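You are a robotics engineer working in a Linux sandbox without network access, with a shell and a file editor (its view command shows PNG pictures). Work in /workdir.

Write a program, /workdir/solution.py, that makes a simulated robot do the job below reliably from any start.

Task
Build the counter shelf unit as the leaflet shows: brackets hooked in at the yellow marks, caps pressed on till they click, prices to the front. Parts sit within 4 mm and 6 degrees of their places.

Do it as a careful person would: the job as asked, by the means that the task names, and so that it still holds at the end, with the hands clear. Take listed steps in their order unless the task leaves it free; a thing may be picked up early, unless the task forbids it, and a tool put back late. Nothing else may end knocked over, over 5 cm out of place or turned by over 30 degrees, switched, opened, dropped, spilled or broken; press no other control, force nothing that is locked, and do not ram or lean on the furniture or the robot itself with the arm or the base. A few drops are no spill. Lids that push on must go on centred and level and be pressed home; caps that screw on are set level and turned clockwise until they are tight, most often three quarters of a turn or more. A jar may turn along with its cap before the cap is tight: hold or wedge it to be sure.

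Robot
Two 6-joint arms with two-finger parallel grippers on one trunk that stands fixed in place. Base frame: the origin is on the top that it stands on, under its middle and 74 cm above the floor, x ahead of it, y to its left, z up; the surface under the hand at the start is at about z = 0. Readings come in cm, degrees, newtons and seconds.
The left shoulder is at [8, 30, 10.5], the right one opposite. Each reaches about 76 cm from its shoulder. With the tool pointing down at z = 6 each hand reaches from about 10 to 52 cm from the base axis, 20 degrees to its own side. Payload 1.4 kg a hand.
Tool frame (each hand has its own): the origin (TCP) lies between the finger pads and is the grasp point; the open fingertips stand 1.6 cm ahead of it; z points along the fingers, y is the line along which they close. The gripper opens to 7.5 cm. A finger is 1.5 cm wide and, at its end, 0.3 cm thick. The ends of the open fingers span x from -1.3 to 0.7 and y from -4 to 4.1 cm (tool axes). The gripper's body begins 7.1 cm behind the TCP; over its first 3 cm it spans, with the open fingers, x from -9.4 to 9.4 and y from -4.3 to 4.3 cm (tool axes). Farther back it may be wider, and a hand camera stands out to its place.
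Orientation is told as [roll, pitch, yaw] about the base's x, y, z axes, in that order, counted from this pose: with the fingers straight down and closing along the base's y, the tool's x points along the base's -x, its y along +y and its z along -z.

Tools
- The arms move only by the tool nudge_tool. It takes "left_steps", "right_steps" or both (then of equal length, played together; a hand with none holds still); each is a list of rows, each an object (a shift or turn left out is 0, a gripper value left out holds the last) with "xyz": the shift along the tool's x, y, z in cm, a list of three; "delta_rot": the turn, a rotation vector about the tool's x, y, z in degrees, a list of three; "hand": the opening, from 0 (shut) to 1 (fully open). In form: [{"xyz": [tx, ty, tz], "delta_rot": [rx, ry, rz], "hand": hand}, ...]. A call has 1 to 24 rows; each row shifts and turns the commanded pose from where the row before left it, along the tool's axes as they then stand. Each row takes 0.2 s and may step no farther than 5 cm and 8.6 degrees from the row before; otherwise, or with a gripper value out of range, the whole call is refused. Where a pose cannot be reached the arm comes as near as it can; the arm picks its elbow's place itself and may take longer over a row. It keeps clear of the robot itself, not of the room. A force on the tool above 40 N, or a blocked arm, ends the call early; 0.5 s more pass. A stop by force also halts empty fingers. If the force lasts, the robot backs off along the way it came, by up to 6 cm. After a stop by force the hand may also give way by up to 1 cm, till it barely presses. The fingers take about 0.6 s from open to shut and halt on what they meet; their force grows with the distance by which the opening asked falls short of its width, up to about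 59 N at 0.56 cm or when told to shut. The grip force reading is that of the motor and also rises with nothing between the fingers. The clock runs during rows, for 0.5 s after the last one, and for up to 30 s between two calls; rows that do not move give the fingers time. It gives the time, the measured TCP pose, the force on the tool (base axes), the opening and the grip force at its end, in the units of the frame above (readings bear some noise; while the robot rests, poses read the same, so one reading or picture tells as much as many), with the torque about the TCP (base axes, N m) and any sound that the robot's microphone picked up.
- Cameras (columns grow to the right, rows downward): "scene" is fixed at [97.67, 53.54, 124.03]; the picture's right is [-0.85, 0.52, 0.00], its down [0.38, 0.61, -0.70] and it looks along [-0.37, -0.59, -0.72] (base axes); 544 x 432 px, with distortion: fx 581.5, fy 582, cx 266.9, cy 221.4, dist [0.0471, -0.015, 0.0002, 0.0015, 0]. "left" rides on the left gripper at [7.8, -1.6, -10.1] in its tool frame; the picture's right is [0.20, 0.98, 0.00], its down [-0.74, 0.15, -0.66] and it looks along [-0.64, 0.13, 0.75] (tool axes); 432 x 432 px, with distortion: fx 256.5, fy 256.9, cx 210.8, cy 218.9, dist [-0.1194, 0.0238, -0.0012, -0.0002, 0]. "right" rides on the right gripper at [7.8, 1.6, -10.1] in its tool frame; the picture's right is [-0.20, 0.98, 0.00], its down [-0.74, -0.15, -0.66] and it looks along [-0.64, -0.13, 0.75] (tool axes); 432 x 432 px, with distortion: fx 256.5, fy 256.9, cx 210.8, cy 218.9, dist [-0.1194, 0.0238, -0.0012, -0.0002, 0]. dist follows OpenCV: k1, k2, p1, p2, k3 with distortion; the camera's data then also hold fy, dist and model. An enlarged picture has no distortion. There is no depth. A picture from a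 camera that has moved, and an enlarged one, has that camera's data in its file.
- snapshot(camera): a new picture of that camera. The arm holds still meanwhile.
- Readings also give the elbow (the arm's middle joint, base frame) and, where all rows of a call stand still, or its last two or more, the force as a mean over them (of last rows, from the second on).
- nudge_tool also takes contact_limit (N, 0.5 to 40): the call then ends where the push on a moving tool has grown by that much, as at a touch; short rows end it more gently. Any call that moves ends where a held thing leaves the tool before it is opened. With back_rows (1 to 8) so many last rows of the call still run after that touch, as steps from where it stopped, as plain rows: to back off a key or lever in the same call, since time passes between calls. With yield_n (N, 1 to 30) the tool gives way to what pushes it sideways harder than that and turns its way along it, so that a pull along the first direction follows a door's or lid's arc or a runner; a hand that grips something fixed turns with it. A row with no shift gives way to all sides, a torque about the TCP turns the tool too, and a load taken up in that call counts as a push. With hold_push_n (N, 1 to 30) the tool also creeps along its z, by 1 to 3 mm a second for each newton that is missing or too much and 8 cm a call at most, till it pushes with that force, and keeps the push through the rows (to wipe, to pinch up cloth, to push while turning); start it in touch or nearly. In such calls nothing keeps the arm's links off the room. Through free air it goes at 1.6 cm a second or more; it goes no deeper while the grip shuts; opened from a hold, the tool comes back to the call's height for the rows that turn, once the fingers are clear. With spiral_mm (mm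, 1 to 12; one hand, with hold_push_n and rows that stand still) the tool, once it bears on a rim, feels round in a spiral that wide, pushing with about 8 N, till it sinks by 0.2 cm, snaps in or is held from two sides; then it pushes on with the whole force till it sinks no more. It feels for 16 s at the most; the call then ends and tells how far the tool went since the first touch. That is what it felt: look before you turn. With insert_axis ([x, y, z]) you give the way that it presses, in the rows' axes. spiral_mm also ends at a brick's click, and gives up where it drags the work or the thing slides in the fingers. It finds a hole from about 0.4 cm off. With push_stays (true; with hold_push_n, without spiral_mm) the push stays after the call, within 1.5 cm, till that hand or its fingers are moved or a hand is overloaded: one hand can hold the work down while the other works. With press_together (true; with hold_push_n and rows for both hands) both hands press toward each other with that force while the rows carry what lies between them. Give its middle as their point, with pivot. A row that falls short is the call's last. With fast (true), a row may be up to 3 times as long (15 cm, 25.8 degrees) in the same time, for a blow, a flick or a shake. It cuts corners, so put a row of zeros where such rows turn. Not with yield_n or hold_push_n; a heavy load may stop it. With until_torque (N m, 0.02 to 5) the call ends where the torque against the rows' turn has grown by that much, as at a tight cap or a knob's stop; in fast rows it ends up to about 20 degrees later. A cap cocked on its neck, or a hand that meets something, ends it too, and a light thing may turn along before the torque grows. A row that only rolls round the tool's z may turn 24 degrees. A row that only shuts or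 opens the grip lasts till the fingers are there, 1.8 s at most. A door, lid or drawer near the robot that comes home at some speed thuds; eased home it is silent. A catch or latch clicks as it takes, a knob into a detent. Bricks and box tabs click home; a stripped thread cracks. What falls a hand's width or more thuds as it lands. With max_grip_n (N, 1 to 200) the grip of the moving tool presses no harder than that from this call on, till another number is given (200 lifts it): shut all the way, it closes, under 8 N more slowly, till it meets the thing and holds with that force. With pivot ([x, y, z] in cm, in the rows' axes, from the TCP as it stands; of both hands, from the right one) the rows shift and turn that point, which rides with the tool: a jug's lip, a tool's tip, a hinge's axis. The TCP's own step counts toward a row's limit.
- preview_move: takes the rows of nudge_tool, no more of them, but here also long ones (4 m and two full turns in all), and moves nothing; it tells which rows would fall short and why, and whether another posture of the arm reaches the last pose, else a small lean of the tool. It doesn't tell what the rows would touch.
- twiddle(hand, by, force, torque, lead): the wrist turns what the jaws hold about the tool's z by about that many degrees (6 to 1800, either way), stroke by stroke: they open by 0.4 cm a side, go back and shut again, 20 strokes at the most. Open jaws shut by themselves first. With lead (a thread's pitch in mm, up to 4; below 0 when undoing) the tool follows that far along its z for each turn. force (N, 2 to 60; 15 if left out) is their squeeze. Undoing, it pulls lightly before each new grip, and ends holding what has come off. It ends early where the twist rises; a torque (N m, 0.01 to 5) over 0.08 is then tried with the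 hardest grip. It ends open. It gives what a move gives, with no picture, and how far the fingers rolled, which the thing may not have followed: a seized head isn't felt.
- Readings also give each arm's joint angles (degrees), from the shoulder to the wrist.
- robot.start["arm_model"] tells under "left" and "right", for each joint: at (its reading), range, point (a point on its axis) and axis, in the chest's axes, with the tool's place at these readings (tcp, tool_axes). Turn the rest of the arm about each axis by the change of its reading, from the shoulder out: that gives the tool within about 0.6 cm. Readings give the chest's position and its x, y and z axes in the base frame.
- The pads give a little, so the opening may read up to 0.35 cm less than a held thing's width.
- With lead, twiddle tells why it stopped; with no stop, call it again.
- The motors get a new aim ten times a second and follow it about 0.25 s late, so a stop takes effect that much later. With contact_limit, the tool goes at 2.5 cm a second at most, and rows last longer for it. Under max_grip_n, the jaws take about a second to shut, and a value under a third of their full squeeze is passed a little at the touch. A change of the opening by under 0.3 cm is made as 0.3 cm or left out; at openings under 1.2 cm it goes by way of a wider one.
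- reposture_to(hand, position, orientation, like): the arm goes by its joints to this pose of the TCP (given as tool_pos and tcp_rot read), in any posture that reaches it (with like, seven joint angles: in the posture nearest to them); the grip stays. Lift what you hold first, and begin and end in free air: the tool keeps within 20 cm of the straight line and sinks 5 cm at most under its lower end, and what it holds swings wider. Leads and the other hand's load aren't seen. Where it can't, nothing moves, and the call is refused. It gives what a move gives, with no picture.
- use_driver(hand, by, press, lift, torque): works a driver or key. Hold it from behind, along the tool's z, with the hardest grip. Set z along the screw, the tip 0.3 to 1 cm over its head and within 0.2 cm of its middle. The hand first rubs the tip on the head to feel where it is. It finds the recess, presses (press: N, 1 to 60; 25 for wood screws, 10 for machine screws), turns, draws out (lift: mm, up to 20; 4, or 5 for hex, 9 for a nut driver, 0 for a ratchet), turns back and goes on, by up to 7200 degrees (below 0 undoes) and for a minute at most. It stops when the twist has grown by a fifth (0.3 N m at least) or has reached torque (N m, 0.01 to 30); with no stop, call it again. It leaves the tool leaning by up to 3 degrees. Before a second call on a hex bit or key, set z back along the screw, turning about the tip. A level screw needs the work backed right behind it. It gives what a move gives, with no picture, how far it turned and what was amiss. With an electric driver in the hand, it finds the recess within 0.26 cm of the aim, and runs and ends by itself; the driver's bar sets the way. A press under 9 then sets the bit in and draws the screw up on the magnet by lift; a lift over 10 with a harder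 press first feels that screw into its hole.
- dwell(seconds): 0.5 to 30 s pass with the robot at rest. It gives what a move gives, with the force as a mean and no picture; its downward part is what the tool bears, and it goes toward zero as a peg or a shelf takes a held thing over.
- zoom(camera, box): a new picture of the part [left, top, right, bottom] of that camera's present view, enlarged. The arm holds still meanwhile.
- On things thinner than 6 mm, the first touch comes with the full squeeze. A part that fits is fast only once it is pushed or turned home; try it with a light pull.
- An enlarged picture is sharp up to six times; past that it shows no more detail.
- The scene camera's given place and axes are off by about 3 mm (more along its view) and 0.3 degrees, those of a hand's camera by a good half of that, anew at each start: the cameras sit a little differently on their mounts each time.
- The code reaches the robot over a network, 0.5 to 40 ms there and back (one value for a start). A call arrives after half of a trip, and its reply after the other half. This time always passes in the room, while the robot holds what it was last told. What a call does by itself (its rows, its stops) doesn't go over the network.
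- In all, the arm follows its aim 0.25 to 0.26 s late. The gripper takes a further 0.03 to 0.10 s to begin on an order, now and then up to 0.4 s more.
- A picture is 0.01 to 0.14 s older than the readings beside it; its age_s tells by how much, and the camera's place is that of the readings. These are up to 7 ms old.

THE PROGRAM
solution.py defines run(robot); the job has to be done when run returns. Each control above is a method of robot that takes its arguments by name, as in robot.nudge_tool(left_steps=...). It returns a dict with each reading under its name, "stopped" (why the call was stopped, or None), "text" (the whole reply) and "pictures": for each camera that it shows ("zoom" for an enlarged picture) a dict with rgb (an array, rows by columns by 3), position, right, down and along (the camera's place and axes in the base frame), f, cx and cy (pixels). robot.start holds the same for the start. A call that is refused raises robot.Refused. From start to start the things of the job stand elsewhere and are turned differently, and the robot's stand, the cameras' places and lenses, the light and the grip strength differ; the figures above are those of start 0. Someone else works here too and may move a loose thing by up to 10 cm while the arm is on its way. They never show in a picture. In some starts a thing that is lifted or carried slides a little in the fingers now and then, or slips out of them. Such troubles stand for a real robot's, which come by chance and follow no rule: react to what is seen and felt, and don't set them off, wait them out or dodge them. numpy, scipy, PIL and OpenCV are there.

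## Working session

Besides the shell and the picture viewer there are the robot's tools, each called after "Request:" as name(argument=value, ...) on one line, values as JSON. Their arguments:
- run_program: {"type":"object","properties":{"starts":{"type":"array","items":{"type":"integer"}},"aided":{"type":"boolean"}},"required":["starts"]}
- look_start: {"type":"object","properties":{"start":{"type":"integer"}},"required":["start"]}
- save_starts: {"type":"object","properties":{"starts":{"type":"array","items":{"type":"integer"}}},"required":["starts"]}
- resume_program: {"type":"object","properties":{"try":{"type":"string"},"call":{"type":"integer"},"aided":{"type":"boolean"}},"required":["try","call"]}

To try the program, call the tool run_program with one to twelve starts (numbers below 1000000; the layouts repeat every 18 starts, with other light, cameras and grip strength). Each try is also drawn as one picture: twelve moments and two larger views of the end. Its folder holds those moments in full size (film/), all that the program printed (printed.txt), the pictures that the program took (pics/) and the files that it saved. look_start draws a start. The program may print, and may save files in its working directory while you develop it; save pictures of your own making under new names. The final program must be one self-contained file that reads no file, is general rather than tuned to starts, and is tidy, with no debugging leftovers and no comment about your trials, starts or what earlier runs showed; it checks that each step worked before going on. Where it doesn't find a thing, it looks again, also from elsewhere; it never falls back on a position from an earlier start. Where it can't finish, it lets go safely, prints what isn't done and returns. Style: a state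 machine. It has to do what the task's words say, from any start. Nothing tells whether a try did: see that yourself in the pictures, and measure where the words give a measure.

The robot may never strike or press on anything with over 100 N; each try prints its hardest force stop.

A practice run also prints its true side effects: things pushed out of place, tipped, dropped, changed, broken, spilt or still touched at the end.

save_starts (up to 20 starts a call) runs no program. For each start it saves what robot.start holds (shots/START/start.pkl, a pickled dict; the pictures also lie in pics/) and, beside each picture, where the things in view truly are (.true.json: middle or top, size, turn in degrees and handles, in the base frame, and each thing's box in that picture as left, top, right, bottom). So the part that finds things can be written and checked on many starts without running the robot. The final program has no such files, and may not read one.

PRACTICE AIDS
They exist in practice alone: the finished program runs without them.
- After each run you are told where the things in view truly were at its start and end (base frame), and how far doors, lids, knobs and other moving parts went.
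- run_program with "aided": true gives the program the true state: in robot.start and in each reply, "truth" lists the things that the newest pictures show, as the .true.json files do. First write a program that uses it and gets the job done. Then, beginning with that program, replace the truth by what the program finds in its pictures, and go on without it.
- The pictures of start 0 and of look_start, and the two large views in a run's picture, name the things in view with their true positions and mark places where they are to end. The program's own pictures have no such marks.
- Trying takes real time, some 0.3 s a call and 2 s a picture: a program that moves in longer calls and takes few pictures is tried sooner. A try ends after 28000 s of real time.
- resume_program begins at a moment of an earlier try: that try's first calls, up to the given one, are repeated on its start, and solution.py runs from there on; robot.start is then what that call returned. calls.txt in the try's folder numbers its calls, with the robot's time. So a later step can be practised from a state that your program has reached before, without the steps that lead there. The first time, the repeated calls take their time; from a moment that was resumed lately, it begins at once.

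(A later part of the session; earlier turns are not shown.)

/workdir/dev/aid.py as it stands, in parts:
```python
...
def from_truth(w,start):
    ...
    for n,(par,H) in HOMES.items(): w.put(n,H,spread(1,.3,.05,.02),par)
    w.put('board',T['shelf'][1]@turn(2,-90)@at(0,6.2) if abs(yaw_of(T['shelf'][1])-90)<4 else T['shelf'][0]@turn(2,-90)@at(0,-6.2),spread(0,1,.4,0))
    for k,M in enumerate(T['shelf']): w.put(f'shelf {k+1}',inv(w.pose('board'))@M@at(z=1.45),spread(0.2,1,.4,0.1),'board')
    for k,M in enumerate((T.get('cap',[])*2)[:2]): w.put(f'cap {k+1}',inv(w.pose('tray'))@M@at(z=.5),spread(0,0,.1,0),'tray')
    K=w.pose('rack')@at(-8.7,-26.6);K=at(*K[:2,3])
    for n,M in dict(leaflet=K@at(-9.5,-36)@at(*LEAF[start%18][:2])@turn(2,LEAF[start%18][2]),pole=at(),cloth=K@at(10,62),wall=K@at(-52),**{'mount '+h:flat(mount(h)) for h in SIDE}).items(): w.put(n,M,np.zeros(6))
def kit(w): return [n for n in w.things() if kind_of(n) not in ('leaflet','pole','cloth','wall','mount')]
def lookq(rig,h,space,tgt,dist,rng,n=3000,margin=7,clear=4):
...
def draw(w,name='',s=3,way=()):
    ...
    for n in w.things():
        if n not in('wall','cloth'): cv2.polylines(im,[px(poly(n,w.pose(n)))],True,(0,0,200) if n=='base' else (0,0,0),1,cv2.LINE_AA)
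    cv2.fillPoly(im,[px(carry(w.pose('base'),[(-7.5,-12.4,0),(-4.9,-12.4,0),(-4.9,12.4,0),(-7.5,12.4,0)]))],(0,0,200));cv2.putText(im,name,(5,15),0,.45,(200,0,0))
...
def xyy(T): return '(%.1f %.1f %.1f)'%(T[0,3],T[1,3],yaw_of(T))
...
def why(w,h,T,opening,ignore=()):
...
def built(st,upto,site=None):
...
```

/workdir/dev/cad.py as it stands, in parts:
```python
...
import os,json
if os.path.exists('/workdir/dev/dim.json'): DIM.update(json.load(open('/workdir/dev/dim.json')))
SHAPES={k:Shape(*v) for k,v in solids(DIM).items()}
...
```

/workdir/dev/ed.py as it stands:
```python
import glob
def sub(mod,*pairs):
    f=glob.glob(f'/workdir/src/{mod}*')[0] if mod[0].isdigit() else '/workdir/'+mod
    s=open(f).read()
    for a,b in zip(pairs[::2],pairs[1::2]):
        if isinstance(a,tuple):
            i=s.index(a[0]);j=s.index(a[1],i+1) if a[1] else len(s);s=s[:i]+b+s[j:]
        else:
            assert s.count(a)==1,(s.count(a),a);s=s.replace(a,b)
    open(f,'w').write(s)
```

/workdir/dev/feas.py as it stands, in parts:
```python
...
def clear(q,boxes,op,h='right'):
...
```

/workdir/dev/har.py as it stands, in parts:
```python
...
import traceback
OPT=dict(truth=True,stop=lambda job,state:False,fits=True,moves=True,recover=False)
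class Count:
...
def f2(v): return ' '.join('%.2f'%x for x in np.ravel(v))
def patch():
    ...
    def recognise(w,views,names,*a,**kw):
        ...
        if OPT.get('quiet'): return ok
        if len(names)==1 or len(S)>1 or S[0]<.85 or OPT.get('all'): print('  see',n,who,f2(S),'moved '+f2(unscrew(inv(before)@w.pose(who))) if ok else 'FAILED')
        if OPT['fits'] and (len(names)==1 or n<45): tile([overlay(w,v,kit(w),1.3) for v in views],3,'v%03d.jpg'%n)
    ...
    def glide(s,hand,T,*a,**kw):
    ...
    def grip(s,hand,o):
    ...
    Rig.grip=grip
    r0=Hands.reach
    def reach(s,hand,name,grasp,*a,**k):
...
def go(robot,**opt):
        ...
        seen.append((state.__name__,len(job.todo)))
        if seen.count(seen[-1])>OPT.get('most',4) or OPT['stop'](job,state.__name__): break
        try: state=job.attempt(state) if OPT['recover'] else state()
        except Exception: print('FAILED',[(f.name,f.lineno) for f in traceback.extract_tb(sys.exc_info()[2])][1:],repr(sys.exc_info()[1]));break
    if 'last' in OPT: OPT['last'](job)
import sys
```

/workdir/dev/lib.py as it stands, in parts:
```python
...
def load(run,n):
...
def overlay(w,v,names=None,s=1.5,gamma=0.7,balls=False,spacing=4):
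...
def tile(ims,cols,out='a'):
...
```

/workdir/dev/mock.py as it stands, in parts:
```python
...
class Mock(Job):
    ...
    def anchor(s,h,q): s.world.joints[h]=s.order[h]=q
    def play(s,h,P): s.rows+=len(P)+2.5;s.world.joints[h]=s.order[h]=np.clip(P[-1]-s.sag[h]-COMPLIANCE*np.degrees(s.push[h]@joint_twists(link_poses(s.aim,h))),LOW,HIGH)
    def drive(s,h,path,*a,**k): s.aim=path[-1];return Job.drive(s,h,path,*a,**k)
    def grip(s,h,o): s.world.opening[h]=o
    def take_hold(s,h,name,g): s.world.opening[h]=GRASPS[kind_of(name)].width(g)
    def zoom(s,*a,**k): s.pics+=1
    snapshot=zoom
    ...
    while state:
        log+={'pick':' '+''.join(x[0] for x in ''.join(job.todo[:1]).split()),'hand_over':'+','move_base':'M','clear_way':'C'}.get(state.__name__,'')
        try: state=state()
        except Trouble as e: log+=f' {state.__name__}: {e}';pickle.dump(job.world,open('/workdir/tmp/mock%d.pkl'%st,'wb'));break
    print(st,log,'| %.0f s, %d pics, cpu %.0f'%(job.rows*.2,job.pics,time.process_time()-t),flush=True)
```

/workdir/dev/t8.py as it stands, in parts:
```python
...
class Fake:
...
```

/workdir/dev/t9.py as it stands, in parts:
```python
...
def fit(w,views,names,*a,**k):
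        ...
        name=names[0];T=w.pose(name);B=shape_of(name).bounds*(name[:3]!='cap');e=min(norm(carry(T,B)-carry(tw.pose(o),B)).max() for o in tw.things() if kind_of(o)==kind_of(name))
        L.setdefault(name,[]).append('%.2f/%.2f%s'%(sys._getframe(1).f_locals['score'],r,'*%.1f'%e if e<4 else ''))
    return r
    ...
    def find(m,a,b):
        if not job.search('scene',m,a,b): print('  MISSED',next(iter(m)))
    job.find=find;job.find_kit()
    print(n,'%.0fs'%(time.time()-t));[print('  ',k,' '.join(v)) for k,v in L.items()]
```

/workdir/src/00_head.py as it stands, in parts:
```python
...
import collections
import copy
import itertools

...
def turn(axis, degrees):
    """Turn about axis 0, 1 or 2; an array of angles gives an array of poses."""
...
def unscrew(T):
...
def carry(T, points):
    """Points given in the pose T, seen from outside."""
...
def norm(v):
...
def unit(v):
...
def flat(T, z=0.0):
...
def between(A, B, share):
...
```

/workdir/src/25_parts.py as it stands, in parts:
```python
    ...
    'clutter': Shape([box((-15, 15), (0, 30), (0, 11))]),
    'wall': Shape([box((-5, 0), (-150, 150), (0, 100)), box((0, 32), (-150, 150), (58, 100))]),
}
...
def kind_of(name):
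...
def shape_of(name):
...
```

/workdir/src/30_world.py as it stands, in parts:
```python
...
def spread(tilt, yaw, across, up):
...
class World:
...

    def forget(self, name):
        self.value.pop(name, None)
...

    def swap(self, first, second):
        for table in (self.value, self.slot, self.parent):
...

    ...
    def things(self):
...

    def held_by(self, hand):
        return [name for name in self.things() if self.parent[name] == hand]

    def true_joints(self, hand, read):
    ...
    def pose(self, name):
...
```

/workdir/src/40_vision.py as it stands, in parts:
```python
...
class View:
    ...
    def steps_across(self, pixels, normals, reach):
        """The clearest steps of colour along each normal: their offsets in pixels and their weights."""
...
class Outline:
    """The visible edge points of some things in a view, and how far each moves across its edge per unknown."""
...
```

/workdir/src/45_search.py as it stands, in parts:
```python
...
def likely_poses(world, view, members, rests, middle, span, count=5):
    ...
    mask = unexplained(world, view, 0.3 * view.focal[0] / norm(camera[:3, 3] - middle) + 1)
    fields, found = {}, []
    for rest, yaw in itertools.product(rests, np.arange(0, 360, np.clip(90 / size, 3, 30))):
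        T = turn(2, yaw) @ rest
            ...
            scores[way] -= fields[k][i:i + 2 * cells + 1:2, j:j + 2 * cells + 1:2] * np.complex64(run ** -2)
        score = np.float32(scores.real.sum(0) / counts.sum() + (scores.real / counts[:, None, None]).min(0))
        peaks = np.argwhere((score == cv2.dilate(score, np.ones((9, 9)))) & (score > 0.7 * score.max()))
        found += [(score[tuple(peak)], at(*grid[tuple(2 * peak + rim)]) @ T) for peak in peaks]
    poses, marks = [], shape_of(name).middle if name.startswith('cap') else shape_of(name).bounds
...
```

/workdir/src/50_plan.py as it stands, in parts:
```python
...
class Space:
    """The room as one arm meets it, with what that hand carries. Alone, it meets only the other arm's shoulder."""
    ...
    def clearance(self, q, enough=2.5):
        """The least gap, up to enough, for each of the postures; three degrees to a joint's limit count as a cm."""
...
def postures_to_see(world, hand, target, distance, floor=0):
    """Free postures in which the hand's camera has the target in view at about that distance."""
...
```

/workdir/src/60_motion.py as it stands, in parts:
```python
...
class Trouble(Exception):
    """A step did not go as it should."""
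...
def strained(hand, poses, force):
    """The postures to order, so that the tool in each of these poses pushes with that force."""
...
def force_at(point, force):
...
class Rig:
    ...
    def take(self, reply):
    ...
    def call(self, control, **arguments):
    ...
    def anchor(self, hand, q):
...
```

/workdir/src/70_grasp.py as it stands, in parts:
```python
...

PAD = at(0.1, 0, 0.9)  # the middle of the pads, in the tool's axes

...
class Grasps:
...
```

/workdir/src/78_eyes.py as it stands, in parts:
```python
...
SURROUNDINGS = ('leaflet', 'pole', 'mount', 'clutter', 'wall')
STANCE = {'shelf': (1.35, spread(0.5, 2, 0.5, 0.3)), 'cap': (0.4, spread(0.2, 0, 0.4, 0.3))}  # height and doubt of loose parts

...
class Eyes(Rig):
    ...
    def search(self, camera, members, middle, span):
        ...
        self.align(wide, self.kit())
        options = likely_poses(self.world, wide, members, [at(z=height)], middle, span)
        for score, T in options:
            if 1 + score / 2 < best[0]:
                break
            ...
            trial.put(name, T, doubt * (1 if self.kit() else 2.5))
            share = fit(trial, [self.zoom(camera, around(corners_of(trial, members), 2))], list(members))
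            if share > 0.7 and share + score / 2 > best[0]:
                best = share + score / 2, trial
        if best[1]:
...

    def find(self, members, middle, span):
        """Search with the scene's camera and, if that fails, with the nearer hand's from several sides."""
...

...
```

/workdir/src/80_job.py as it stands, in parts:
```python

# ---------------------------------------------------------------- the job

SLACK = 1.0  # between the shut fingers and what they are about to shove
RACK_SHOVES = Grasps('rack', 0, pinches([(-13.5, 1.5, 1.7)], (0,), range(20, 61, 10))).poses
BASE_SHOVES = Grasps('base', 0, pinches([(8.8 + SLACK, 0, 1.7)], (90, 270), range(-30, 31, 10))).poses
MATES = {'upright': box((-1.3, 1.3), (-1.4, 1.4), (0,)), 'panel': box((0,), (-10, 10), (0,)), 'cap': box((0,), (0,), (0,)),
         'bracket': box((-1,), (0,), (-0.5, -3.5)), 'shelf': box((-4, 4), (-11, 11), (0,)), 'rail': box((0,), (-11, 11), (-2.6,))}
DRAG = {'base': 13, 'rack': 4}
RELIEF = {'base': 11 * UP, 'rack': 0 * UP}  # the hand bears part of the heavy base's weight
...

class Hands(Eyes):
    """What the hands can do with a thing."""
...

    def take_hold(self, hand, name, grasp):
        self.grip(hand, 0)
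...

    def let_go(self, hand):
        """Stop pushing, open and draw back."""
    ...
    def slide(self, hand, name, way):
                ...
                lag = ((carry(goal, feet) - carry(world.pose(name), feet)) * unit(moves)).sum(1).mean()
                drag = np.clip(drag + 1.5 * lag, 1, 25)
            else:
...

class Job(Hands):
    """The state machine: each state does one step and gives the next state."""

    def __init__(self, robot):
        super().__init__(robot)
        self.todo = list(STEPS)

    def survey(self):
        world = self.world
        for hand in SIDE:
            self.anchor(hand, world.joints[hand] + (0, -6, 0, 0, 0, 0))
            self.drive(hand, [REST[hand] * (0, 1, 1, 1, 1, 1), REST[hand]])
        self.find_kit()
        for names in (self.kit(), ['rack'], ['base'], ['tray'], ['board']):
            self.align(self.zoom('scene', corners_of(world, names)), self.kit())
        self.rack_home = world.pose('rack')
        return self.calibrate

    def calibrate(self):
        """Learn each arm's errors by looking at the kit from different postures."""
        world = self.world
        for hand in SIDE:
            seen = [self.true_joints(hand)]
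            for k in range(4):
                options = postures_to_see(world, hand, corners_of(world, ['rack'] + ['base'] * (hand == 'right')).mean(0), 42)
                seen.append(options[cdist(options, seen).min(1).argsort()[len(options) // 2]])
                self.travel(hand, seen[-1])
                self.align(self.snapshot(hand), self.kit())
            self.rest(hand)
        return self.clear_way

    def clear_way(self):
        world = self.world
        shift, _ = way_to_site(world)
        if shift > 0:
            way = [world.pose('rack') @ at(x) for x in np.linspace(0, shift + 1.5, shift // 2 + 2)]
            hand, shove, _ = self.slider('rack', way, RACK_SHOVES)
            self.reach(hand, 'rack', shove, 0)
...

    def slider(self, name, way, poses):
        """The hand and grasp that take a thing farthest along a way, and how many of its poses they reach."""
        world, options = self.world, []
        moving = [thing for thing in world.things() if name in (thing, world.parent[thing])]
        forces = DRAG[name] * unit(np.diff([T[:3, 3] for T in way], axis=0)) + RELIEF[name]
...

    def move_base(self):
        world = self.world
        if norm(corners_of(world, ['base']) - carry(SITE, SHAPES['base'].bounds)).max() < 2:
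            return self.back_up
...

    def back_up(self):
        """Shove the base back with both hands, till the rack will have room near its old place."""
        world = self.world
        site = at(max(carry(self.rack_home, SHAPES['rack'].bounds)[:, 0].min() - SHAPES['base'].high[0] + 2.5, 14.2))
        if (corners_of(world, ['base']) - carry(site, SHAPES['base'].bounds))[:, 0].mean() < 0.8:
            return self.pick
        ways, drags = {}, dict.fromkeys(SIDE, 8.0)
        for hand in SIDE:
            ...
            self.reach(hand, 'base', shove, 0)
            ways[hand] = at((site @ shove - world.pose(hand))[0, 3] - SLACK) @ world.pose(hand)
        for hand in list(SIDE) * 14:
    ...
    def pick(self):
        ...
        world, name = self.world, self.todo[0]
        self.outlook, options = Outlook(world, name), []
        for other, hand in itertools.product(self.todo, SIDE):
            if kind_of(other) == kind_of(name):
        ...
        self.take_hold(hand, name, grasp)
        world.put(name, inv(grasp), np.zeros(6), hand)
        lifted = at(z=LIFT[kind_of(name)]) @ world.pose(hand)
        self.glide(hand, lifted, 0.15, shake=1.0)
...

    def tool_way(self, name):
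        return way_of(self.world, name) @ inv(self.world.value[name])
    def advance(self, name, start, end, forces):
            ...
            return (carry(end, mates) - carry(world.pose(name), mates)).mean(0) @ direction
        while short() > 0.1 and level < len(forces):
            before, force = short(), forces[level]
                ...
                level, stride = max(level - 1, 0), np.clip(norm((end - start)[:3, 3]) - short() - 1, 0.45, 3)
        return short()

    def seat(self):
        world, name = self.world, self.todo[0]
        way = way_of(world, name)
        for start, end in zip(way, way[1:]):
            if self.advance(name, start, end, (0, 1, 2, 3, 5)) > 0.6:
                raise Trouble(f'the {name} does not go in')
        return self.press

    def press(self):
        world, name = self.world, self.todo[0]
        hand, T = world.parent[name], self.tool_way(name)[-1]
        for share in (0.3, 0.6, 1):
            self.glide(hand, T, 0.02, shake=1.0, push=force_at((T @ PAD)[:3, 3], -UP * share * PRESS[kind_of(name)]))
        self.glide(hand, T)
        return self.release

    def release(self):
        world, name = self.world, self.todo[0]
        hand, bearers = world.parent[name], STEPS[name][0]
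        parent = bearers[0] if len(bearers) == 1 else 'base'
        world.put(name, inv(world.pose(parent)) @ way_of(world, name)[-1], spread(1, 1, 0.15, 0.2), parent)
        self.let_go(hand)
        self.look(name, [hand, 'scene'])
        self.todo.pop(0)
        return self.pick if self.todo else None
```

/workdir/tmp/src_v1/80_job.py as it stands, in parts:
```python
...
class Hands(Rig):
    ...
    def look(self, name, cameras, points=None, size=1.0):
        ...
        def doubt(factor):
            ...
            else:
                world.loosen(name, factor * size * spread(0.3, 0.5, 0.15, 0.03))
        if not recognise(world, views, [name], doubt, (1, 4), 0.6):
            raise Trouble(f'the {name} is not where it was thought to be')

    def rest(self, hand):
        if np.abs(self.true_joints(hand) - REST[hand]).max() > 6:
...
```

```bash
cd /workdir && python - <<'E'
import sys;sys.path.insert(0,'/workdir/dev')
from ed import sub
sub('dev/aid.py',("    w.put('board'","    K=w.pose"),"""    for k,M in enumerate(T['shelf']): w.put(f'shelf {k+1}',M@at(z=1.45),spread(0.2,1,.4,0.1))
    for k,M in enumerate((T.get('cap',[])*2)[:2]): w.put(f'cap {k+1}',M@at(z=.5),spread(0,0,.1,0))
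""","cloth=K","clutter=K","'pole','cloth'","'pole','clutter'","'wall','cloth'","'wall','clutter'")
sub('30',"""    def held_by(self, hand):
        return [name for name in self.things() if self.parent[name] == hand]
""","""    def riders(self, bearer):
        \"\"\"All that a hand or a thing bears.\"\"\"
        return [rider for name in self.things() if self.parent[name] == bearer for rider in [name] + self.riders(name)]
""")
sub('60',"held_by","riders")
sub('45',"    fields, found = {}, []\n","""    places = grid[rim:rim + 2 * cells + 1:2, rim:rim + 2 * cells + 1:2]
    in_reach = (np.min([norm(places - mount(hand)[:3, 3]) for hand in SIDE], 0) < 78) & (places[..., 0] > -5)
    fields, found = {}, []
""",".min(0))\n",".min(0)) * in_reach\n","at(*grid[tuple(2 * peak + rim)])","at(*places[tuple(peak)])")
sub('78',"(1.35, spread(0.5, 2, 0.5, 0.3)), 'cap': (0.4, spread(0.2, 0, 0.4, 0.3))","(1.44, spread(0.3, 2, 0.5, 0.1)), 'cap': (0.45, spread(0.2, 0, 0.4, 0.15))",
"spread(0.3, 0.5, 0.15, 0.03))","spread(0.3, 0.5, 0.15, 0.12 if self.lies_loose(name) else 0.03))","(1, 4), 0.6)","(1, 4), 0.7)",
"    def rest(self, hand):","""    def lies_loose(self, name):
        return name in STEPS and self.world.parent[name] is None

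    def rest(self, hand):""",
"if 1 + score / 2 < best[0]:","if score < max(0.35, 0.75 * options[0][0] * bool(best[1])):",
"if share > 0.7 and share + score / 2 > best[0]:\n                best = share + score / 2, trial",
"""apart = all(norm((trial.pose(name) - trial.pose(other))[:3, 3]) > 2 for other in self.kit() if kind_of(other) == kind_of(name))
            if apart and share > 0.7 and share + score / 5 > best[0]:
                best = share + score / 5, trial""","[at(z=height)], middle, span)","[at(z=height)], middle, span, 7)",
("    def find(self",None),'''    def find(self, members, middle, span, tries=4):
        """Search with the scene's camera and, if that fails, with the nearer hand's from several sides."""
        hand = 'left' if middle[1] > 0 else 'right'
        for k in range(tries):
            if k:
                options = postures_to_see(self.world, hand, middle, 50, floor=32)
                self.travel(hand, options[RNG.integers(len(options))])
            if any(self.search(camera, members, middle, span) for camera in ['scene'] + [hand] * bool(k)):
                return True
        return False

    def find_kit(self):
        """Find whatever is not known yet. The table beyond the rack may bear other things, so the arms keep high there."""
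        world, camera = self.world, self.world.pose('scene camera')
        everywhere = camera[:3, 3] - camera[:3, 2] * camera[2, 3] / camera[2, 2], 55
        for name in ('rack', 'base', 'tray', 'shelf 1', 'shelf 2', 'cap 1', 'cap 2', 'leaflet'):
            members = {name: np.eye(4), **{part: T for part, (holder, T) in HOMES.items() if holder == name}}
            region = (carry(world.pose('tray'), (5, 5, 0)), 20) if name.startswith('cap') else everywhere
            if name not in world.value and not self.find(members, *region):
                raise Trouble(f'the {name} cannot be found')
        world.put('clutter', at(*world.pose('rack')[:2, 3] + (0, 35)), np.zeros(6))

    def find_again(self, name, tries):
        """Search round a thing's last place. If it is not found, what was known of it stands."""
        world, T = self.world, self.world.pose(name)
        members = {part: inv(T) @ world.pose(part) for part in [name] + world.riders(name)}
        known = {part: world.value.pop(part) for part in members}
        try:
            return self.find(members, T[:3, 3], 14, tries)
        finally:
            world.value = {**known, **world.value}

    def take_stock(self):
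        """Check that the things on the table are where they were, and find again those that are not."""
        world = self.world
        view = self.zoom('scene', corners_of(world, self.kit()))
        for name in [name for name in self.kit() if world.parent[name] is None]:
            outline = Outline(world, view, [name] + world.riders(name), 3)
            if len(outline.points) > 10:
                places, weights = view.steps_across(outline.pixels, outline.normals, 3)
                if ((weights * (np.abs(places) < 1.2)).max(1) > 0.15).mean() < 0.55:
                    self.find_again(name, 1)
''')
sub('30',("    def forget","    def swap"),"")
sub('25',"box((-5, 0), (-150, 150), (0, 100)), box((0, 32), (-150, 150), (58, 100))","box((-25, -19), (-150, 150), (0, 100)), box((-19, 13), (-150, 150), (58, 100))")
s=open('src/80_job.py').read();i=s.index('class Job(')
open('src/80_hands.py','w').write(s[:i].rstrip()+'\n');import os;os.remove('src/80_job.py')
open('src/85_job.py','w').write("\n\n# ---------------------------------------------------------------- the job\n\n"+"PRESSES\n\n\n"+s[i:])
sub('80',"- the job","- handling things",("SLACK =","MATES ="),"",("PRESS =","class Hands"),"\n\n",
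"drag + 1.5 * lag, 1, 25)","drag + 1.5 * lag, 1, DRAG[name] + 10)",
("    def take_hold","    def let_go"),'''    def holds(self, hand, name, grasp):
        width = GRASPS[kind_of(name)].width(grasp)
        return max(width - 0.4, 0.1) < self.world.opening[hand] < width + 0.3

    def take_hold(self, hand, name, grasp):
        self.grip(hand, 0)
        if not self.holds(hand, name, grasp):
            raise Trouble(f'the {hand} hand did not get the {name}')

''')
j=open('src/85_job.py').read()
def cut(a,b):
    global j
    i=j.index(a);k=j.index(b,i+1);t=j[i:k];j=j[:i]+j[k:];return t
moved=cut("    def slider","    def move_base")+cut("    def tool_way","    def seat")
open('src/85_job.py','w').write(j);open('src/80_hands.py','a').write('\n'+moved.rstrip()+'\n')
sub('80',"moving = [thing for thing in world.things() if name in (thing, world.parent[thing])]","moving = [name] + world.riders(name)",
"while short() > 0.1 and level < len(forces):","while short() > 0.15 + 0.05 * level and level < len(forces):",
"        return short()\n",'''        return short()

    def set_down(self, hand, name, origin):
        """Put a held part back where it came from or, failing that, on a free part of the table."""
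        world = self.world
        spots = [at(*RNG.uniform((15, -60), (40, 30)), -shape_of(name).low[2]) @ turn(2, RNG.uniform(0, 360)) for _ in range(2000)]
        ways = np.array([[at(z=z) @ T @ inv(world.value[name]) for z in (LIFT[kind_of(name)], 0.1)] for T in [origin] + spots])
        room = np.r_[10 * Space(world, hand, ignore=[name]).room(ways[:1]), Space(world, hand, floor=-0.5).room(ways[1:])]
        if room.max() > 0.1:
            self.travel(hand, posture(ways[room.argmax(), 0], hand))
            self.settle(hand, ways[room.argmax(), 0])
            self.glide(hand, ways[room.argmax(), 1], 0.08, shake=1.0)
''')
sub('85',"PRESSES\n",'''SLACK = 1.0  # between the shut fingers and what they are about to shove
RACK_SHOVES = Grasps('rack', 0, pinches([(-13.5, 1.5, 1.7)], (0,), range(20, 61, 10))).poses
BASE_SHOVES = Grasps('base', 0, pinches([(8.8 + SLACK, 0, 1.7)], (90, 270), range(-30, 31, 10))).poses
PRESSES = {'upright': (4, 8), 'panel': (5,), 'cap': (10, 18, 23, 28, 33), 'bracket': (3, 6), 'shelf': (2,), 'rail': (4, 8)}  # newtons
MOST_VISITS = 7  # to one state for one part
''',
("    def __init__","    def calibrate"),'''    def __init__(self, robot):
        super().__init__(robot)
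        self.todo, self.faults, self.visits = list(STEPS), [], collections.Counter()
        self.stage = 'survey'  # the state to go on from after trouble
        self.way_back = []  # tool poses that lead a part out of its seat
        self.rack_home = self.origin = self.outlook = self.meeting = None
        for name, T in (('pole', at()), ('wall', at()), *(('mount ' + hand, flat(mount(hand))) for hand in SIDE)):
            self.world.put(name, T, np.zeros(6))

    def attempt(self, state):
        self.visits[state.__name__] += 1
        if self.visits[state.__name__] > MOST_VISITS:
            return self.give_up
        try:
            return state()
        except Trouble as trouble:
            print(f'{state.__name__}: {trouble}')
            return self.recover

    def survey(self):
        """Raise the arms, pointing at the scene's camera so that they hide least, and find the kit."""
        world = self.world
        for hand in SIDE:
            raised = np.r_[np.clip(posture(at(*world.pose('scene camera')[:3, 3]), hand)[0], -60, 60), REST[hand][1:]]
            self.anchor(hand, world.joints[hand] + (0, -6, 0, 0, 0, 0))
            self.drive(hand, [np.r_[world.joints[hand][0], raised[1:]], raised])
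        self.find_kit()
        for names in (self.kit(), ['rack'], ['base'], ['tray'], ['shelf 1', 'shelf 2']):
            self.align(self.zoom('scene', corners_of(world, names)), self.kit())
        self.rack_home = world.pose('rack')
        return self.calibrate

''',
'''postures."""
        world = self.world
        for hand in SIDE:
            seen''','''postures."""
        world, self.stage = self.world, 'calibrate'
        for hand in SIDE:
            self.rest(OTHER[hand])
            seen''',"for k in range(4):","for _ in range(4):",
"""            self.rest(hand)
        return self.clear_way

    def clear_way(self):
        world = self.world
""",'''        self.rest(hand)
        self.take_stock()
        self.rack_home = world.pose('rack')
        return self.clear_way

    def clear_way(self):
        """Shove the rack forward, if the base cannot pass it."""
        world, self.stage = self.world, 'clear_way'
''',"""self.kit())
        self.rack_home = world.pose('rack')
        return self.calibrate""","""self.kit())
        return self.calibrate""",
"""    def move_base(self):
""",'''    def move_base(self):
        """Drag the base by its ridge to where both arms reach it."""
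''',
("    def back_up","        ways, drags"),'''    def back_up(self):
        """Shove the base back with both hands, till the rack will have room near its old place."""
        world, self.stage = self.world, 'back_up'
        site = at(max(carry(self.rack_home, SHAPES['rack'].bounds)[:, 0].min() - SHAPES['base'].high[0] + 2.5, 14.3))
        if (corners_of(world, ['base']) - carry(site, SHAPES['base'].bounds))[:, 0].max() < 0.7 or self.visits['back_up'] > 3:
            return self.pick
''',"[0, 3] - SLACK) @","[0, 3] - SLACK - 0.25 * (1 + self.visits['back_up'])) @",
"""        self.outlook, options = Outlook(world, name), []
""","""        self.take_stock()
        self.stage, self.outlook, options = 'pick', Outlook(world, name), []
""",
"""        world.put(name, inv(grasp), np.zeros(6), hand)
        lifted""","""        self.origin = world.pose(name)
        world.put(name, inv(grasp), np.zeros(6), hand)
        lifted""",
("    def seat",None),'''    def seat(self):
        world, name = self.world, self.todo[0]
        way, self.clicked = way_of(world, name), False
        for k in range(1, len(way)):
            self.way_back = list(self.tool_way(name)[:k])
            if self.advance(name, way[k - 1], way[k], (0, 1, 2, 3, 5)) > 0.55:
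                raise Trouble(f'the {name} does not go in')
        return self.press

    def press(self):
        """Press the part home, a cap till it clicks, and see that it has got there."""
        world, name = self.world, self.todo[0]
        hand, T = world.parent[name], self.tool_way(name)[-1]
        for force in PRESSES[kind_of(name)]:
            if not self.clicked:
                self.glide(hand, T, 0.02, shake=1.0, push=force_at((T @ PAD)[:3, 3], -force * UP))
        self.glide(hand, T)
        if not self.clicked:
            self.look(name, [hand, 'scene'])
            if name.startswith('cap') or not sits_right(world, name, 1.5):
                raise Trouble(f'the {name} is not home')
        return self.release

    def release(self):
        world, name = self.world, self.todo.pop(0)
        hand, bearers, self.way_back = world.parent[name], STEPS[name][0], []
        parent = bearers[0] if len(bearers) == 1 else 'base'
        world.put(name, inv(world.pose(parent)) @ way_of(world, name)[-1], spread(1, 1, 0.15, 0.2), parent)
        self.visits.clear()
        self.stage = 'pick' if self.todo else 'return_rack'
        self.let_go(hand)
        self.look(name, [hand, 'scene'])
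        if not sits_right(world, name):
            self.faults.append(f'the {name} does not sit right')
        return getattr(self, self.stage)

    def return_rack(self):
        """Slide the rack back towards its old place, as far as the base lets it."""
        world = self.world
        self.take_stock()
        start = world.pose('rack')
        spots = np.array([self.rack_home @ at(x) for x in np.arange(0, 15, 0.2)])
        goal = spots[np.argmax([ground_gap(world.pose('base'), SHAPES['rack'], T) > 0 for T in spots])]
        if norm((start - self.rack_home)[:3, 3]) < 3 or norm((start - goal)[:3, 3]) < 0.7 or self.visits['return_rack'] > 3:
            return self.finish
        way = [between(start, goal @ at(-0.8), share) for share in np.linspace(0, 1, int(norm((start - goal)[:3, 3]) / 2) + 2)]
        hand, grasp, count = self.slider('rack', way, GRASPS['rack'].poses)
        self.reach(hand, 'rack', grasp)
        self.take_hold(hand, 'rack', grasp)
        self.slide(hand, 'rack', way[1:count])
        self.let_go(hand)
        self.look('rack', [hand, 'scene'])
        return self.return_rack

    def finish(self):
        self.stage = 'finish'
        for hand in SIDE:
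            self.rest(hand)
        if norm((self.world.pose('rack') - self.rack_home)[:3, 3]) > 5:
            self.faults.append('the rack is not back in its place')

    def recover(self):
        """After trouble: get the hands free, see what has changed, and go on from a safe state."""
        world, carrying = self.world, False
        for hand in SIDE:
            for name in world.riders(hand):
                if not self.holds(hand, name, inv(world.value[name])):
                    world.put(name, world.pose(name), np.zeros(6))
                    self.way_back = []
            if not world.riders(hand) and Space(world, hand).clearance(self.true_joints(hand)) < 2:
                self.let_go(hand)
            while world.riders(hand) and self.way_back:
                self.glide(hand, self.way_back.pop(), 0.1, shake=1.0)
            carrying = carrying or world.riders(hand)
        if carrying:
            return self.bring
        if self.stage != 'survey':
            for hand in SIDE:
                self.rest(hand)
            self.take_stock()
        if self.stage == 'pick' and self.lies_loose(self.todo[0]) and not self.find_again(self.todo[0], 4):
            return self.give_up
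        return getattr(self, self.stage)

    def give_up(self):
        """Put down what is held and draw the hands clear."""
        for hand in SIDE:
            for name in self.world.riders(hand):
                with contextlib.suppress(Trouble):
                    self.set_down(hand, name, self.origin)
                self.world.put(name, self.world.pose(name), np.zeros(6))
            with contextlib.suppress(Trouble):
                self.let_go(hand)
                self.rest(hand)


def run(robot):
    job = Job(robot)
    state = job.survey
    while state:
        state = job.attempt(state)
    faults = job.faults + [f'the {name} is not fitted' for name in job.todo]
    print('Not done: ' + '; '.join(faults) if faults else 'The shelf unit is built.')
''')
sub('00',"import copy\n","import contextlib\nimport copy\n")
sub('70',"PAD = at(0.1",'''def sits_right(world, name, leeway=1.0):
    miss = unscrew(inv(way_of(world, name)[-1]) @ world.pose(name))
    return norm(miss[3:]) < 0.35 * leeway and norm(miss[:2 if name.startswith('cap') else 3]) < 5 * leeway


PAD = at(0.1''')
sub('dev/har.py',"truth=True,stop","truth=False,stop","recover=False","recover=True","if seen.count(seen[-1])>OPT.get('most',4) or OPT['stop']","if OPT['stop']",
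"if len(names)==1 or len(S)>1","if len(names)==1 or (len(S)>1 and S[0])","or S[0]<.85 or","or 0<S[0]<.8 or",
"    r0=Hands.reach","""    s0=Eyes.search
    def search(s,cam,members,*a):
        S.clear();r=s0(s,cam,members,*a);n=next(iter(members));print('  search',s.robot.n,cam,n,f2(S),xyy(s.world.pose(n)) if r else 'NONE');return r
    Eyes.search=search
    r0=Hands.reach""",
"    if 'last' in OPT","    print('END',job.todo,job.faults)\n    if 'last' in OPT")
E
cd dev; (timeout 500 python t9.py 19 27 > o0 2>&1 &) ; timeout 500 python t9.py 24 35 > o1 2>&1; sleep 4; cat o0 o1 | grep -v -E 'rack|base|tray'
```

```text
Traceback (most recent call last):
  File "/workdir/dev/t9.py", line 15, in <module>
    job.find=find;job.find_kit()
                  ~~~~~~~~~~~~^^
  File "/workdir/src/78_eyes.py", line 103, in find_kit
    raise Trouble(f'the {name} cannot be found')
Traceback (most recent call last):
  File "/workdir/dev/t9.py", line 15, in <module>
    job.find=find;job.find_kit()
                  ~~~~~~~~~~~~^^
  File "/workdir/src/78_eyes.py", line 103, in find_kit
    raise Trouble(f'the {name} cannot be found')
```

```bash
cd /workdir && python - <<'E'
import sys;sys.path.insert(0,'/workdir/dev')
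from ed import sub
sub('dev/t9.py',"next(iter(m)))\n","next(iter(m)))\n        return True\n")
sub('85',"MOST_VISITS = 7","MOST_VISITS = 9")
sub('dev/mock.py',"    def find_kit","    def take_stock(s): pass\n    def call(s,*a,**k): pass\n    def press(s): s.clicked=True;return Job.press(s)\n    def find_kit","'clear_way':'C'","'clear_way':'C','back_up':'B','return_rack':' R'","print(st,log,","print(st,log,job.faults,")
sub('dev/aid.py',"wall=K@at(-52)","wall=at()")
E
cd dev; (timeout 500 python t9.py 19 27 > o0 2>&1 &) ; timeout 500 python t9.py 24 35 > o1 2>&1; sleep 4; cat o0 o1 | grep -v -E 'rack|base|tray'; (timeout 450 python mock.py 3 9 > o0 2>&1 &) ; timeout 450 python mock.py 1 12 > o1 2>&1; cat o0 o1
```

```text
19 27s
   shelf 1 1.14/0.72*3.6 1.14/0.71 1.13/0.88*0.7 1.09/0.96*0.6 1.08/0.69 1.05/0.75 1.02/0.65
   shelf 2 1.14/0.88*0.8 1.04/0.85*1.8 1.04/0.67 0.95/0.63
   cap 1 0.88/0.85*0.9 0.86/0.85*0.8
   cap 2 0.82/0.85*0.8
   leaflet 1.25/0.88*1.4
27 30s
   shelf 1 1.20/0.73*2.1 1.19/0.74 1.19/0.87*2.8 1.18/0.75 1.07/0.98*0.6 1.07/0.88*0.6 0.94/0.63
   shelf 2 1.10/0.88*0.6 1.08/0.70 1.00/0.87*3.0 0.93/0.64 0.90/0.87 0.86/0.48*3.4 0.84/0.72
   cap 1 1.08/0.88*0.7
   cap 2 0.75/0.88*0.7
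   leaflet 0.99/0.87*2.1 0.96/0.51
24 32s
   shelf 1 1.08/0.78*2.7 0.98/0.82 0.97/0.95*1.0 0.96/0.54 0.90/0.57 0.90/0.64 0.88/0.75
   shelf 2 1.10/0.90*1.0 1.00/0.82 0.87/0.85
   cap 1 1.23/0.88*1.0 1.08/0.85*1.0
   cap 2 1.14/0.88*1.0
   leaflet 0.84/0.44 0.83/0.73*1.1 0.77/0.64 0.77/0.48 0.74/0.63*1.0 0.70/0.32 0.65/0.42
35 28s
   shelf 1 1.06/0.71 1.04/0.92*1.4 1.01/0.94 0.97/0.94*1.1 0.93/0.63
   shelf 2 1.02/0.93*1.4 0.92/0.72 0.90/0.81 0.79/0.95*1.4
   cap 1 1.36/0.88*1.2 1.10/0.86*1.2
   cap 2 1.10/0.86*1.2
   leaflet 1.23/0.64 1.21/0.74 1.21/0.57 1.20/0.71 0.94/0.78 0.93/0.56
3 CCMM move_base: no hand can slide the base [] | 90 s, 22 pics, cpu 4
9 CCMMBB u1 pick: the upright 1 does not come free [] | 157 s, 33 pics, cpu 5
1 CCMMB u1 pick: the upright 1 does not come free [] | 143 s, 25 pics, cpu 13
12 CCMMMBB u1 pick: the upright 1 does not come free [] | 182 s, 38 pics, cpu 6
```

```bash
cd /workdir && cat > dev/t10.py <<'E'
import sys,lib
from t8 import *
f0=lib.fit;ims=[]
def fit(w,views,names,*a,**k):
    r=f0(w,views,names,*a,**k)
    if sys._getframe(1).f_code.co_name=='search':
        name=names[0];T=w.pose(name);B=shape_of(name).bounds*(name[:3]!='cap');e=min(norm(carry(T,B)-carry(tw.pose(o),B)).max() for o in tw.things() if kind_of(o)==kind_of(name))
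        if (name[:3]=='she' and r>.86 and (e>2 or r<.9)) or (name=='leaflet' and r>.75 and e>4): ims.append(cv2.putText(overlay(w,views[0],names,.7),'%.2f %.1f'%(r,e),(5,20),0,.6,(255,0,0)))
    return r
lib.fit=fit
for n in map(int,sys.argv[1:]):
    R=Fake(n);job=Job(R);job.take(R.reply);w=job.world;tw=world(n%18)
    job.find=lambda m,a,b:job.search('scene',m,a,b) or True;job.find_kit()
tile(ims,3)
E
cd dev; python t10.py 27 35
```

```text
(no output)
```

View /workdir/tmp/a.png

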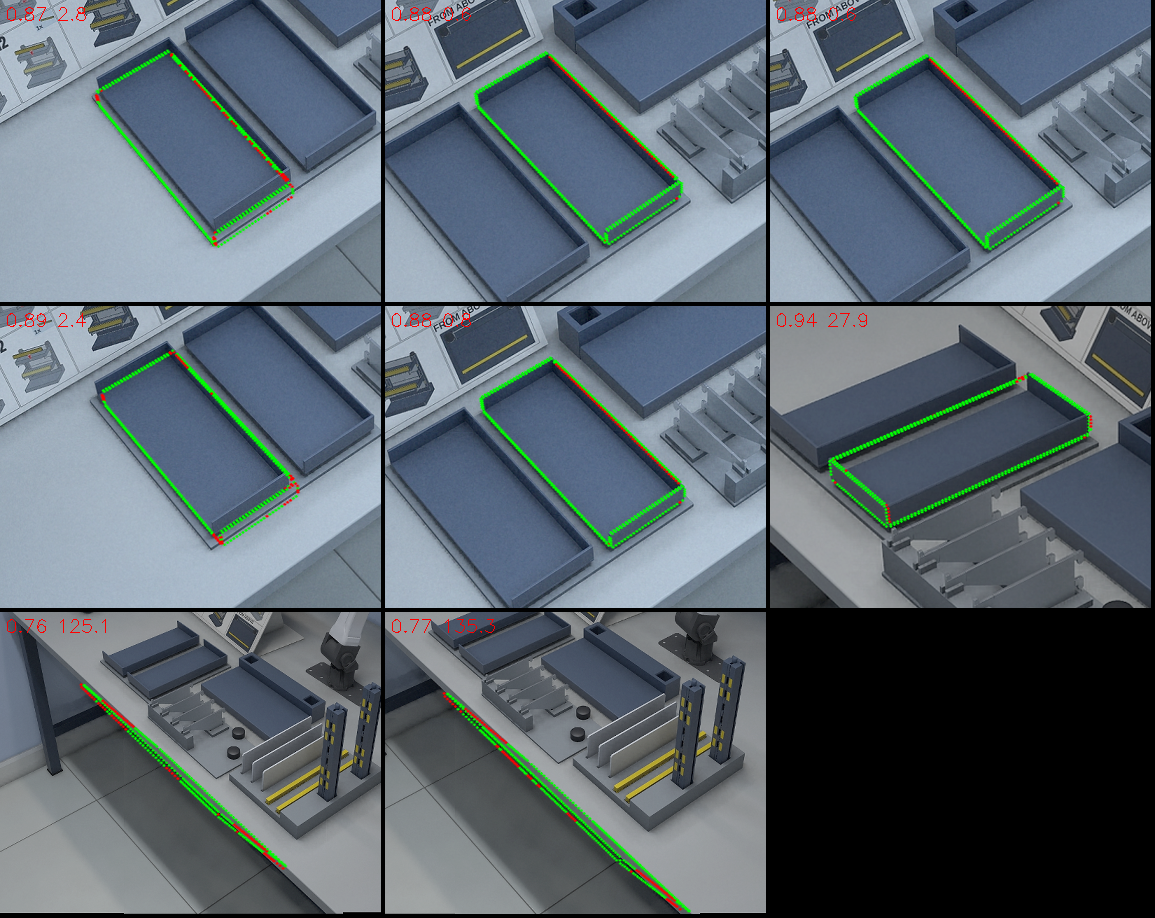

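```bash
cd /workdir && python - <<'E'
import sys;sys.path.insert(0,'/workdir/dev')
from ed import sub
sub('45',"    for rest, yaw in itertools.product(rests, np.arange(0, 360, np.clip(90 / size, 3, 30))):",
"    widest = 30 if name == 'leaflet' else 180  # the leaflet faces away from the wall\n    for rest, yaw in itertools.product(rests, np.arange(-widest, widest, np.clip(90 / size, 2, 30))):")
open('src/45_search.py','a').write('''

def standing_out(world, view, name):
    """How cleanly a thing's silhouette parts its own colour from that of the ground, up to 1."""
    camera = inv(world.pose(name)) @ world.pose(view.camera)
    colours = view.image[::3, ::3]
    pixels = 3 * box(*map(range, colours.shape[:2]), (0,))[:, 1::-1]
    far = carry(camera, 500 * np.c_[(pixels - view.centre) / view.focal, np.ones(len(pixels))])
    mask = shape_of(name).hides(camera[:3, 3], far).reshape(colours.shape[:2]).astype(np.uint8)
    brush = np.ones([int(0.4 * view.focal[0] / norm(camera[:3, 3])) * 2 + 3] * 2, np.uint8)
    inner, outer = colours[mask > cv2.erode(mask, brush)], colours[mask < cv2.dilate(mask, brush)]
    if not len(inner) or not len(outer):
        return 0.0
    own, ground = np.median(colours[mask > 0], 0), np.median(outer, 0)
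    return np.mean(norm(inner - own) < norm(inner - ground)) - np.mean(norm(outer - own) < norm(outer - ground))
''')
sub('78',"            share = fit(trial, [self.zoom(camera, around(corners_of(trial, members), 2))], list(members))\n",
"""            close = self.zoom(camera, around(corners_of(trial, members), 2))
            share = fit(trial, [close], list(members))
            merit = share + score / 5 + (standing_out(trial, close, name) if name in STEPS else 0)
""","""share + score / 5 > best[0]:
                best = share + score / 5, trial""","""merit > best[0]:
                best = merit, trial""","and not self.find(members, *region):","and not self.find(members, *region) and name != 'leaflet':")
sub('dev/t9.py',"'%.2f/%.2f%s'%(sys._getframe(1).f_locals['score'],r,","'%.2f/%.2f/%.2f%s'%(sys._getframe(1).f_locals['score'],r,standing_out(w,views[0],name),")
sub('dev/mock.py',("    def play","    def drive"),"    def play(s,h,P):\n        s.rows+=len(P)+2.5;q=s.aim\n        for k in range(3): q=q+s.aim-s.world.true_joints(h,q)\n        s.world.joints[h]=s.order[h]=np.clip(q,LOW,HIGH)\n")
E
cd dev; (timeout 500 python t9.py 19 27 > o0 2>&1 &) ; timeout 500 python t9.py 24 35 > o1 2>&1; sleep 4; cat o0 o1 | grep -v -E 'rack|base|tray|cap'; (timeout 450 python mock.py 9 > o0 2>&1 &) ; timeout 450 python mock.py 12 > o1 2>&1; cat o0 o1
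python - <<'E'
import sys;sys.path.insert(0,'/workdir/dev')
from aid import *
w=pickle.load(open('/workdir/tmp/mock3.pkl','rb'));sh,way=way_to_site(w);way=[w.pose('base')]+way;print(sh,[xyy(T) for T in way],xyy(w.pose('rack')))
G=GRASPS['base'];f=13*unit(way[1][:3,3]-way[0][:3,3])+11*UP
for h in SIDE:
    r0=G.room(w,h,'base',way[:1])[0];r1=Space(w,h,5,['base'],alone=True).room((way[1]@G.poses)[:,None]);o=strained(h,way[0]@G.poses,f);st=np.abs(o-posture(way[0]@G.poses,h)).max(1);b=Space(w,h,5,kit(w)+['leaflet'],alone=True,floor=-10).clearance(o)
    for k in np.argsort(-r0)[:8]: print(h,G.rows[k],r0[k].round(2),r1[k].round(2),st[k].round(1),b[k].round(2),why(w,h,way[0]@G.poses[k],6.6,['base']))
E
```

```text
19 31s
   shelf 1 1.17/0.78/0.33*3.2 1.15/0.77/0.33 1.13/0.88/0.58*0.7 1.09/0.67/0.30 1.08/0.96/0.57*0.6 1.02/0.70/0.27 0.90/0.54/0.42*3.4
   shelf 2 1.14/0.88/0.58*0.7 1.03/0.81/0.35*3.2 1.03/0.67/0.22 0.95/0.80/0.34 0.94/0.61/0.33
   leaflet 1.21/0.81/0.64*1.4
27 35s
   shelf 1 1.21/0.78/0.48*2.2 1.19/0.86/0.37 1.18/0.73/0.21 1.17/0.88/0.39*2.8 1.07/0.98/0.57*0.6 1.06/0.88/0.62*0.6 0.95/0.63/0.35
   shelf 2 1.10/0.88/0.62*0.7 1.09/0.71/0.23 0.99/0.89/0.43*2.4 0.97/0.80/0.15 0.94/0.64/0.35 0.90/0.76/0.41 0.86/0.78/0.48*2.4
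   leaflet 1.06/0.87/0.62*1.9
24 35s
   shelf 1 1.08/0.93/0.63*0.8 1.06/0.95/0.61*0.9 1.02/0.70/0.04 1.00/0.60/0.63 0.99/0.73/0.61 0.95/0.58/0.10 0.91/0.55/0.30
   shelf 2 1.02/0.95/0.61*1.0 0.89/0.63/0.63 0.84/0.60/0.14 0.81/0.50/0.03 0.77/0.61/0.61
   leaflet 0.86/0.70/0.19*1.8 0.72/0.71/0.20*1.8
35 32s
   shelf 1 1.07/0.92/0.56*1.4 1.06/0.71/-0.17 1.02/0.95/-0.27 0.99/0.93/0.52*1.2 0.92/0.68/0.42
   shelf 2 0.99/0.93/0.52*1.3
   leaflet 0.77/0.69/0.19*0.7 0.62/0.60/0.17*1.3 0.58/0.77/0.23*4.0
12 CCMMMBB u1 u2 p1 pick: no hand can take the panel 1 [] | 223 s, 57 pics, cpu 12
0 ['(20.0 -33.4 -0.0)', '(20.0 -31.2 -0.0)', '(20.0 -29.0 -0.0)', '(20.0 -26.8 -0.0)', '(20.0 -24.5 -0.0)', '(20.0 -22.3 -0.0)', '(20.0 -20.1 -0.0)', '(20.0 -17.8 -0.0)', '(20.0 -15.6 -0.0)', '(20.0 -13.4 -0.0)', '(20.0 -11.1 -0.0)', '(20.0 -8.9 -0.0)', '(20.0 -6.7 -0.0)', '(19.5 -4.5 -0.0)', '(19.5 -2.2 -0.0)', '(20.0 0.0 0.0)'] (43.0 -14.9 -0.0)
right [ -6.24 -11.5    3.7    0.   270.    10.  ] 2.5 1.43 13.9 -0.11 (array([-65., -21., 139.,  53.,   4.,  25.]), 35, [(-0.6, 'mount right', (1, (0.0, 0.0, 0.0))), (2.67, 'leaflet', (6, (-8.4, -4.8, -6.3)))])
right [ -6.24 -11.5    3.7    0.   270.    20.  ] 2.03 1.05 11.2 -0.34 (array([-60., -31., 145.,  49.,  10.,  29.]), 30, [(-0.6, 'mount right', (1, (0.0, 0.0, 0.0))), (4.27, 'leaflet', (6, (-8.4, -4.8, -6.3)))])
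right [ -6.24 -11.5    3.7    0.   270.    30.  ] 1.63 0.74 8.1 -0.04 (array([-52., -41., 151.,  46.,  18.,  34.]), 24, [(-0.6, 'mount right', (1, (0.0, 0.0, 0.0))), (6.1, 'leaflet', (6, (-8.4, -4.8, -6.3)))])
right [ -6.24 -11.5    3.7    0.   270.     0.  ] 1.29 1.85 16.1 0.16 (array([-68., -11., 133.,  58.,   0.,  22.]), 30, [(-0.6, 'mount right', (1, (0.0, 0.0, 0.0))), (1.29, 'leaflet', (6, (-8.4, -4.8, -6.3)))])
right [ -6.24 -11.5    3.7    0.   270.    40.  ] 0.91 0.35 4.9 0.35 (array([-43., -50., 156.,  45.,  28.,  40.]), 19, [(-0.6, 'mount right', (1, (0.0, 0.0, 0.0))), (7.03, 'wall', (1, (0.0, -1.0, 26.4)))])
right [ -6.24  -8.     3.7    0.   270.   -30.  ] 0.77 0.64 19.0 -1.47 (array([-72.,  12., 124.,  73.,  -9.,  16.]), 15, [(-0.6, 'mount right', (1, (0.0, 0.0, 0.0))), (1.0, 'leaflet', (6, (-8.6, 0.0, -9.6)))])
right [ -6.24  -8.     3.7    0.   270.   -20.  ] 0.73 0.64 18.5 -0.66 (array([-70.,   2., 128.,  69.,  -7.,  19.]), 19, [(-0.6, 'mount right', (1, (0.0, 0.0, 0.0))), (2.22, 'leaflet', (6, (-8.6, 0.0, -9.6)))])
right [ -6.24  -8.     3.7    0.   270.   -10.  ] 0.68 0.63 17.4 -0.82 (array([-68.,  -8., 133.,  64.,  -4.,  22.]), 24, [(-0.6, 'mount right', (1, (0.0, 0.0, 0.0))), (3.4, 'leaflet', (6, (-8.4, -3.4, -7.6)))])
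left [ -6.24  11.5    3.7    0.   270.    40.  ] -0.26 0.63 6.9 1.64 (array([-80.,  32.,  89.,  20.,   6.,   8.]), 67, [(-0.6, 'mount left', (1, (0.0, 0.0, 0.0))), (-0.23, 'mount right', (6, (0.0, -4.0, -1.8)))])
left [ -6.24  11.5    3.7    0.   270.    60.  ] -0.27 0.86 3.3 1.99 (array([-79.,  24., 115., -18.,  10.,   6.]), 60, [(-0.6, 'mount left', (1, (0.0, 0.0, 0.0))), (-0.24, 'mount right', (6, (-1.1, -4.0, -1.8)))])
left [ -6.24  11.5    3.7    0.   270.    50.  ] -0.27 0.82 3.6 1.6 (array([-79.,  26., 103.,   1.,   8.,   7.]), 69, [(-0.6, 'mount left', (1, (0.0, 0.0, 0.0))), (-0.24, 'mount right', (6, (-1.1, -4.0, -1.8)))])
left [ -6.24   8.     3.7    0.   270.    50.  ] -0.3 -0.08 3.6 1.47 (array([-80.,  33.,  92.,   5.,   7.,   6.]), 68, [(-0.6, 'mount left', (1, (0.0, 0.0, 0.0))), (-0.3, 'mount right', (6, (-0.2, -4.4, -3.6)))])
left [ -6.24  11.5    3.7    0.   270.    30.  ] -0.77 0.64 10.0 1.69 (array([-81.,  40.,  71.,  39.,   5.,   8.]), 49, [(-0.6, 'mount left', (1, (0.0, 0.0, 0.0))), (-0.23, 'mount right', (6, (0.0, -4.0, -1.8)))])
left [ -6.24   8.     3.7    0.   270.    60.  ] -0.91 -0.2 3.6 1.24 (array([-80.,  30., 105., -15.,   9.,   5.]), 68, [(-0.91, 'mount right', (6, (-0.2, -4.4, -3.6))), (-0.6, 'mount left', (1, (0.0, 0.0, 0.0)))])
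left [ -6.24   8.     3.7    0.   270.    40.  ] -1.71 0.2 6.9 1.19 (array([-81.,  40.,  76.,  25.,   6.,   7.]), 54, [(-0.6, 'mount left', (1, (0.0, 0.0, 0.0))), (-0.23, 'mount right', (6, (0.0, -4.0, -1.8)))])
left [ -6.24   4.     3.7    0.   270.    60.  ] -2.61 -0.24 3.9 -1.63 (array([-81.,  38.,  92., -10.,   8.,   5.]), 67, [(-0.91, 'mount right', (6, (-0.2, -4.4, -3.6))), (-0.6, 'mount left', (1, (0.0, 0.0, 0.0)))])
```

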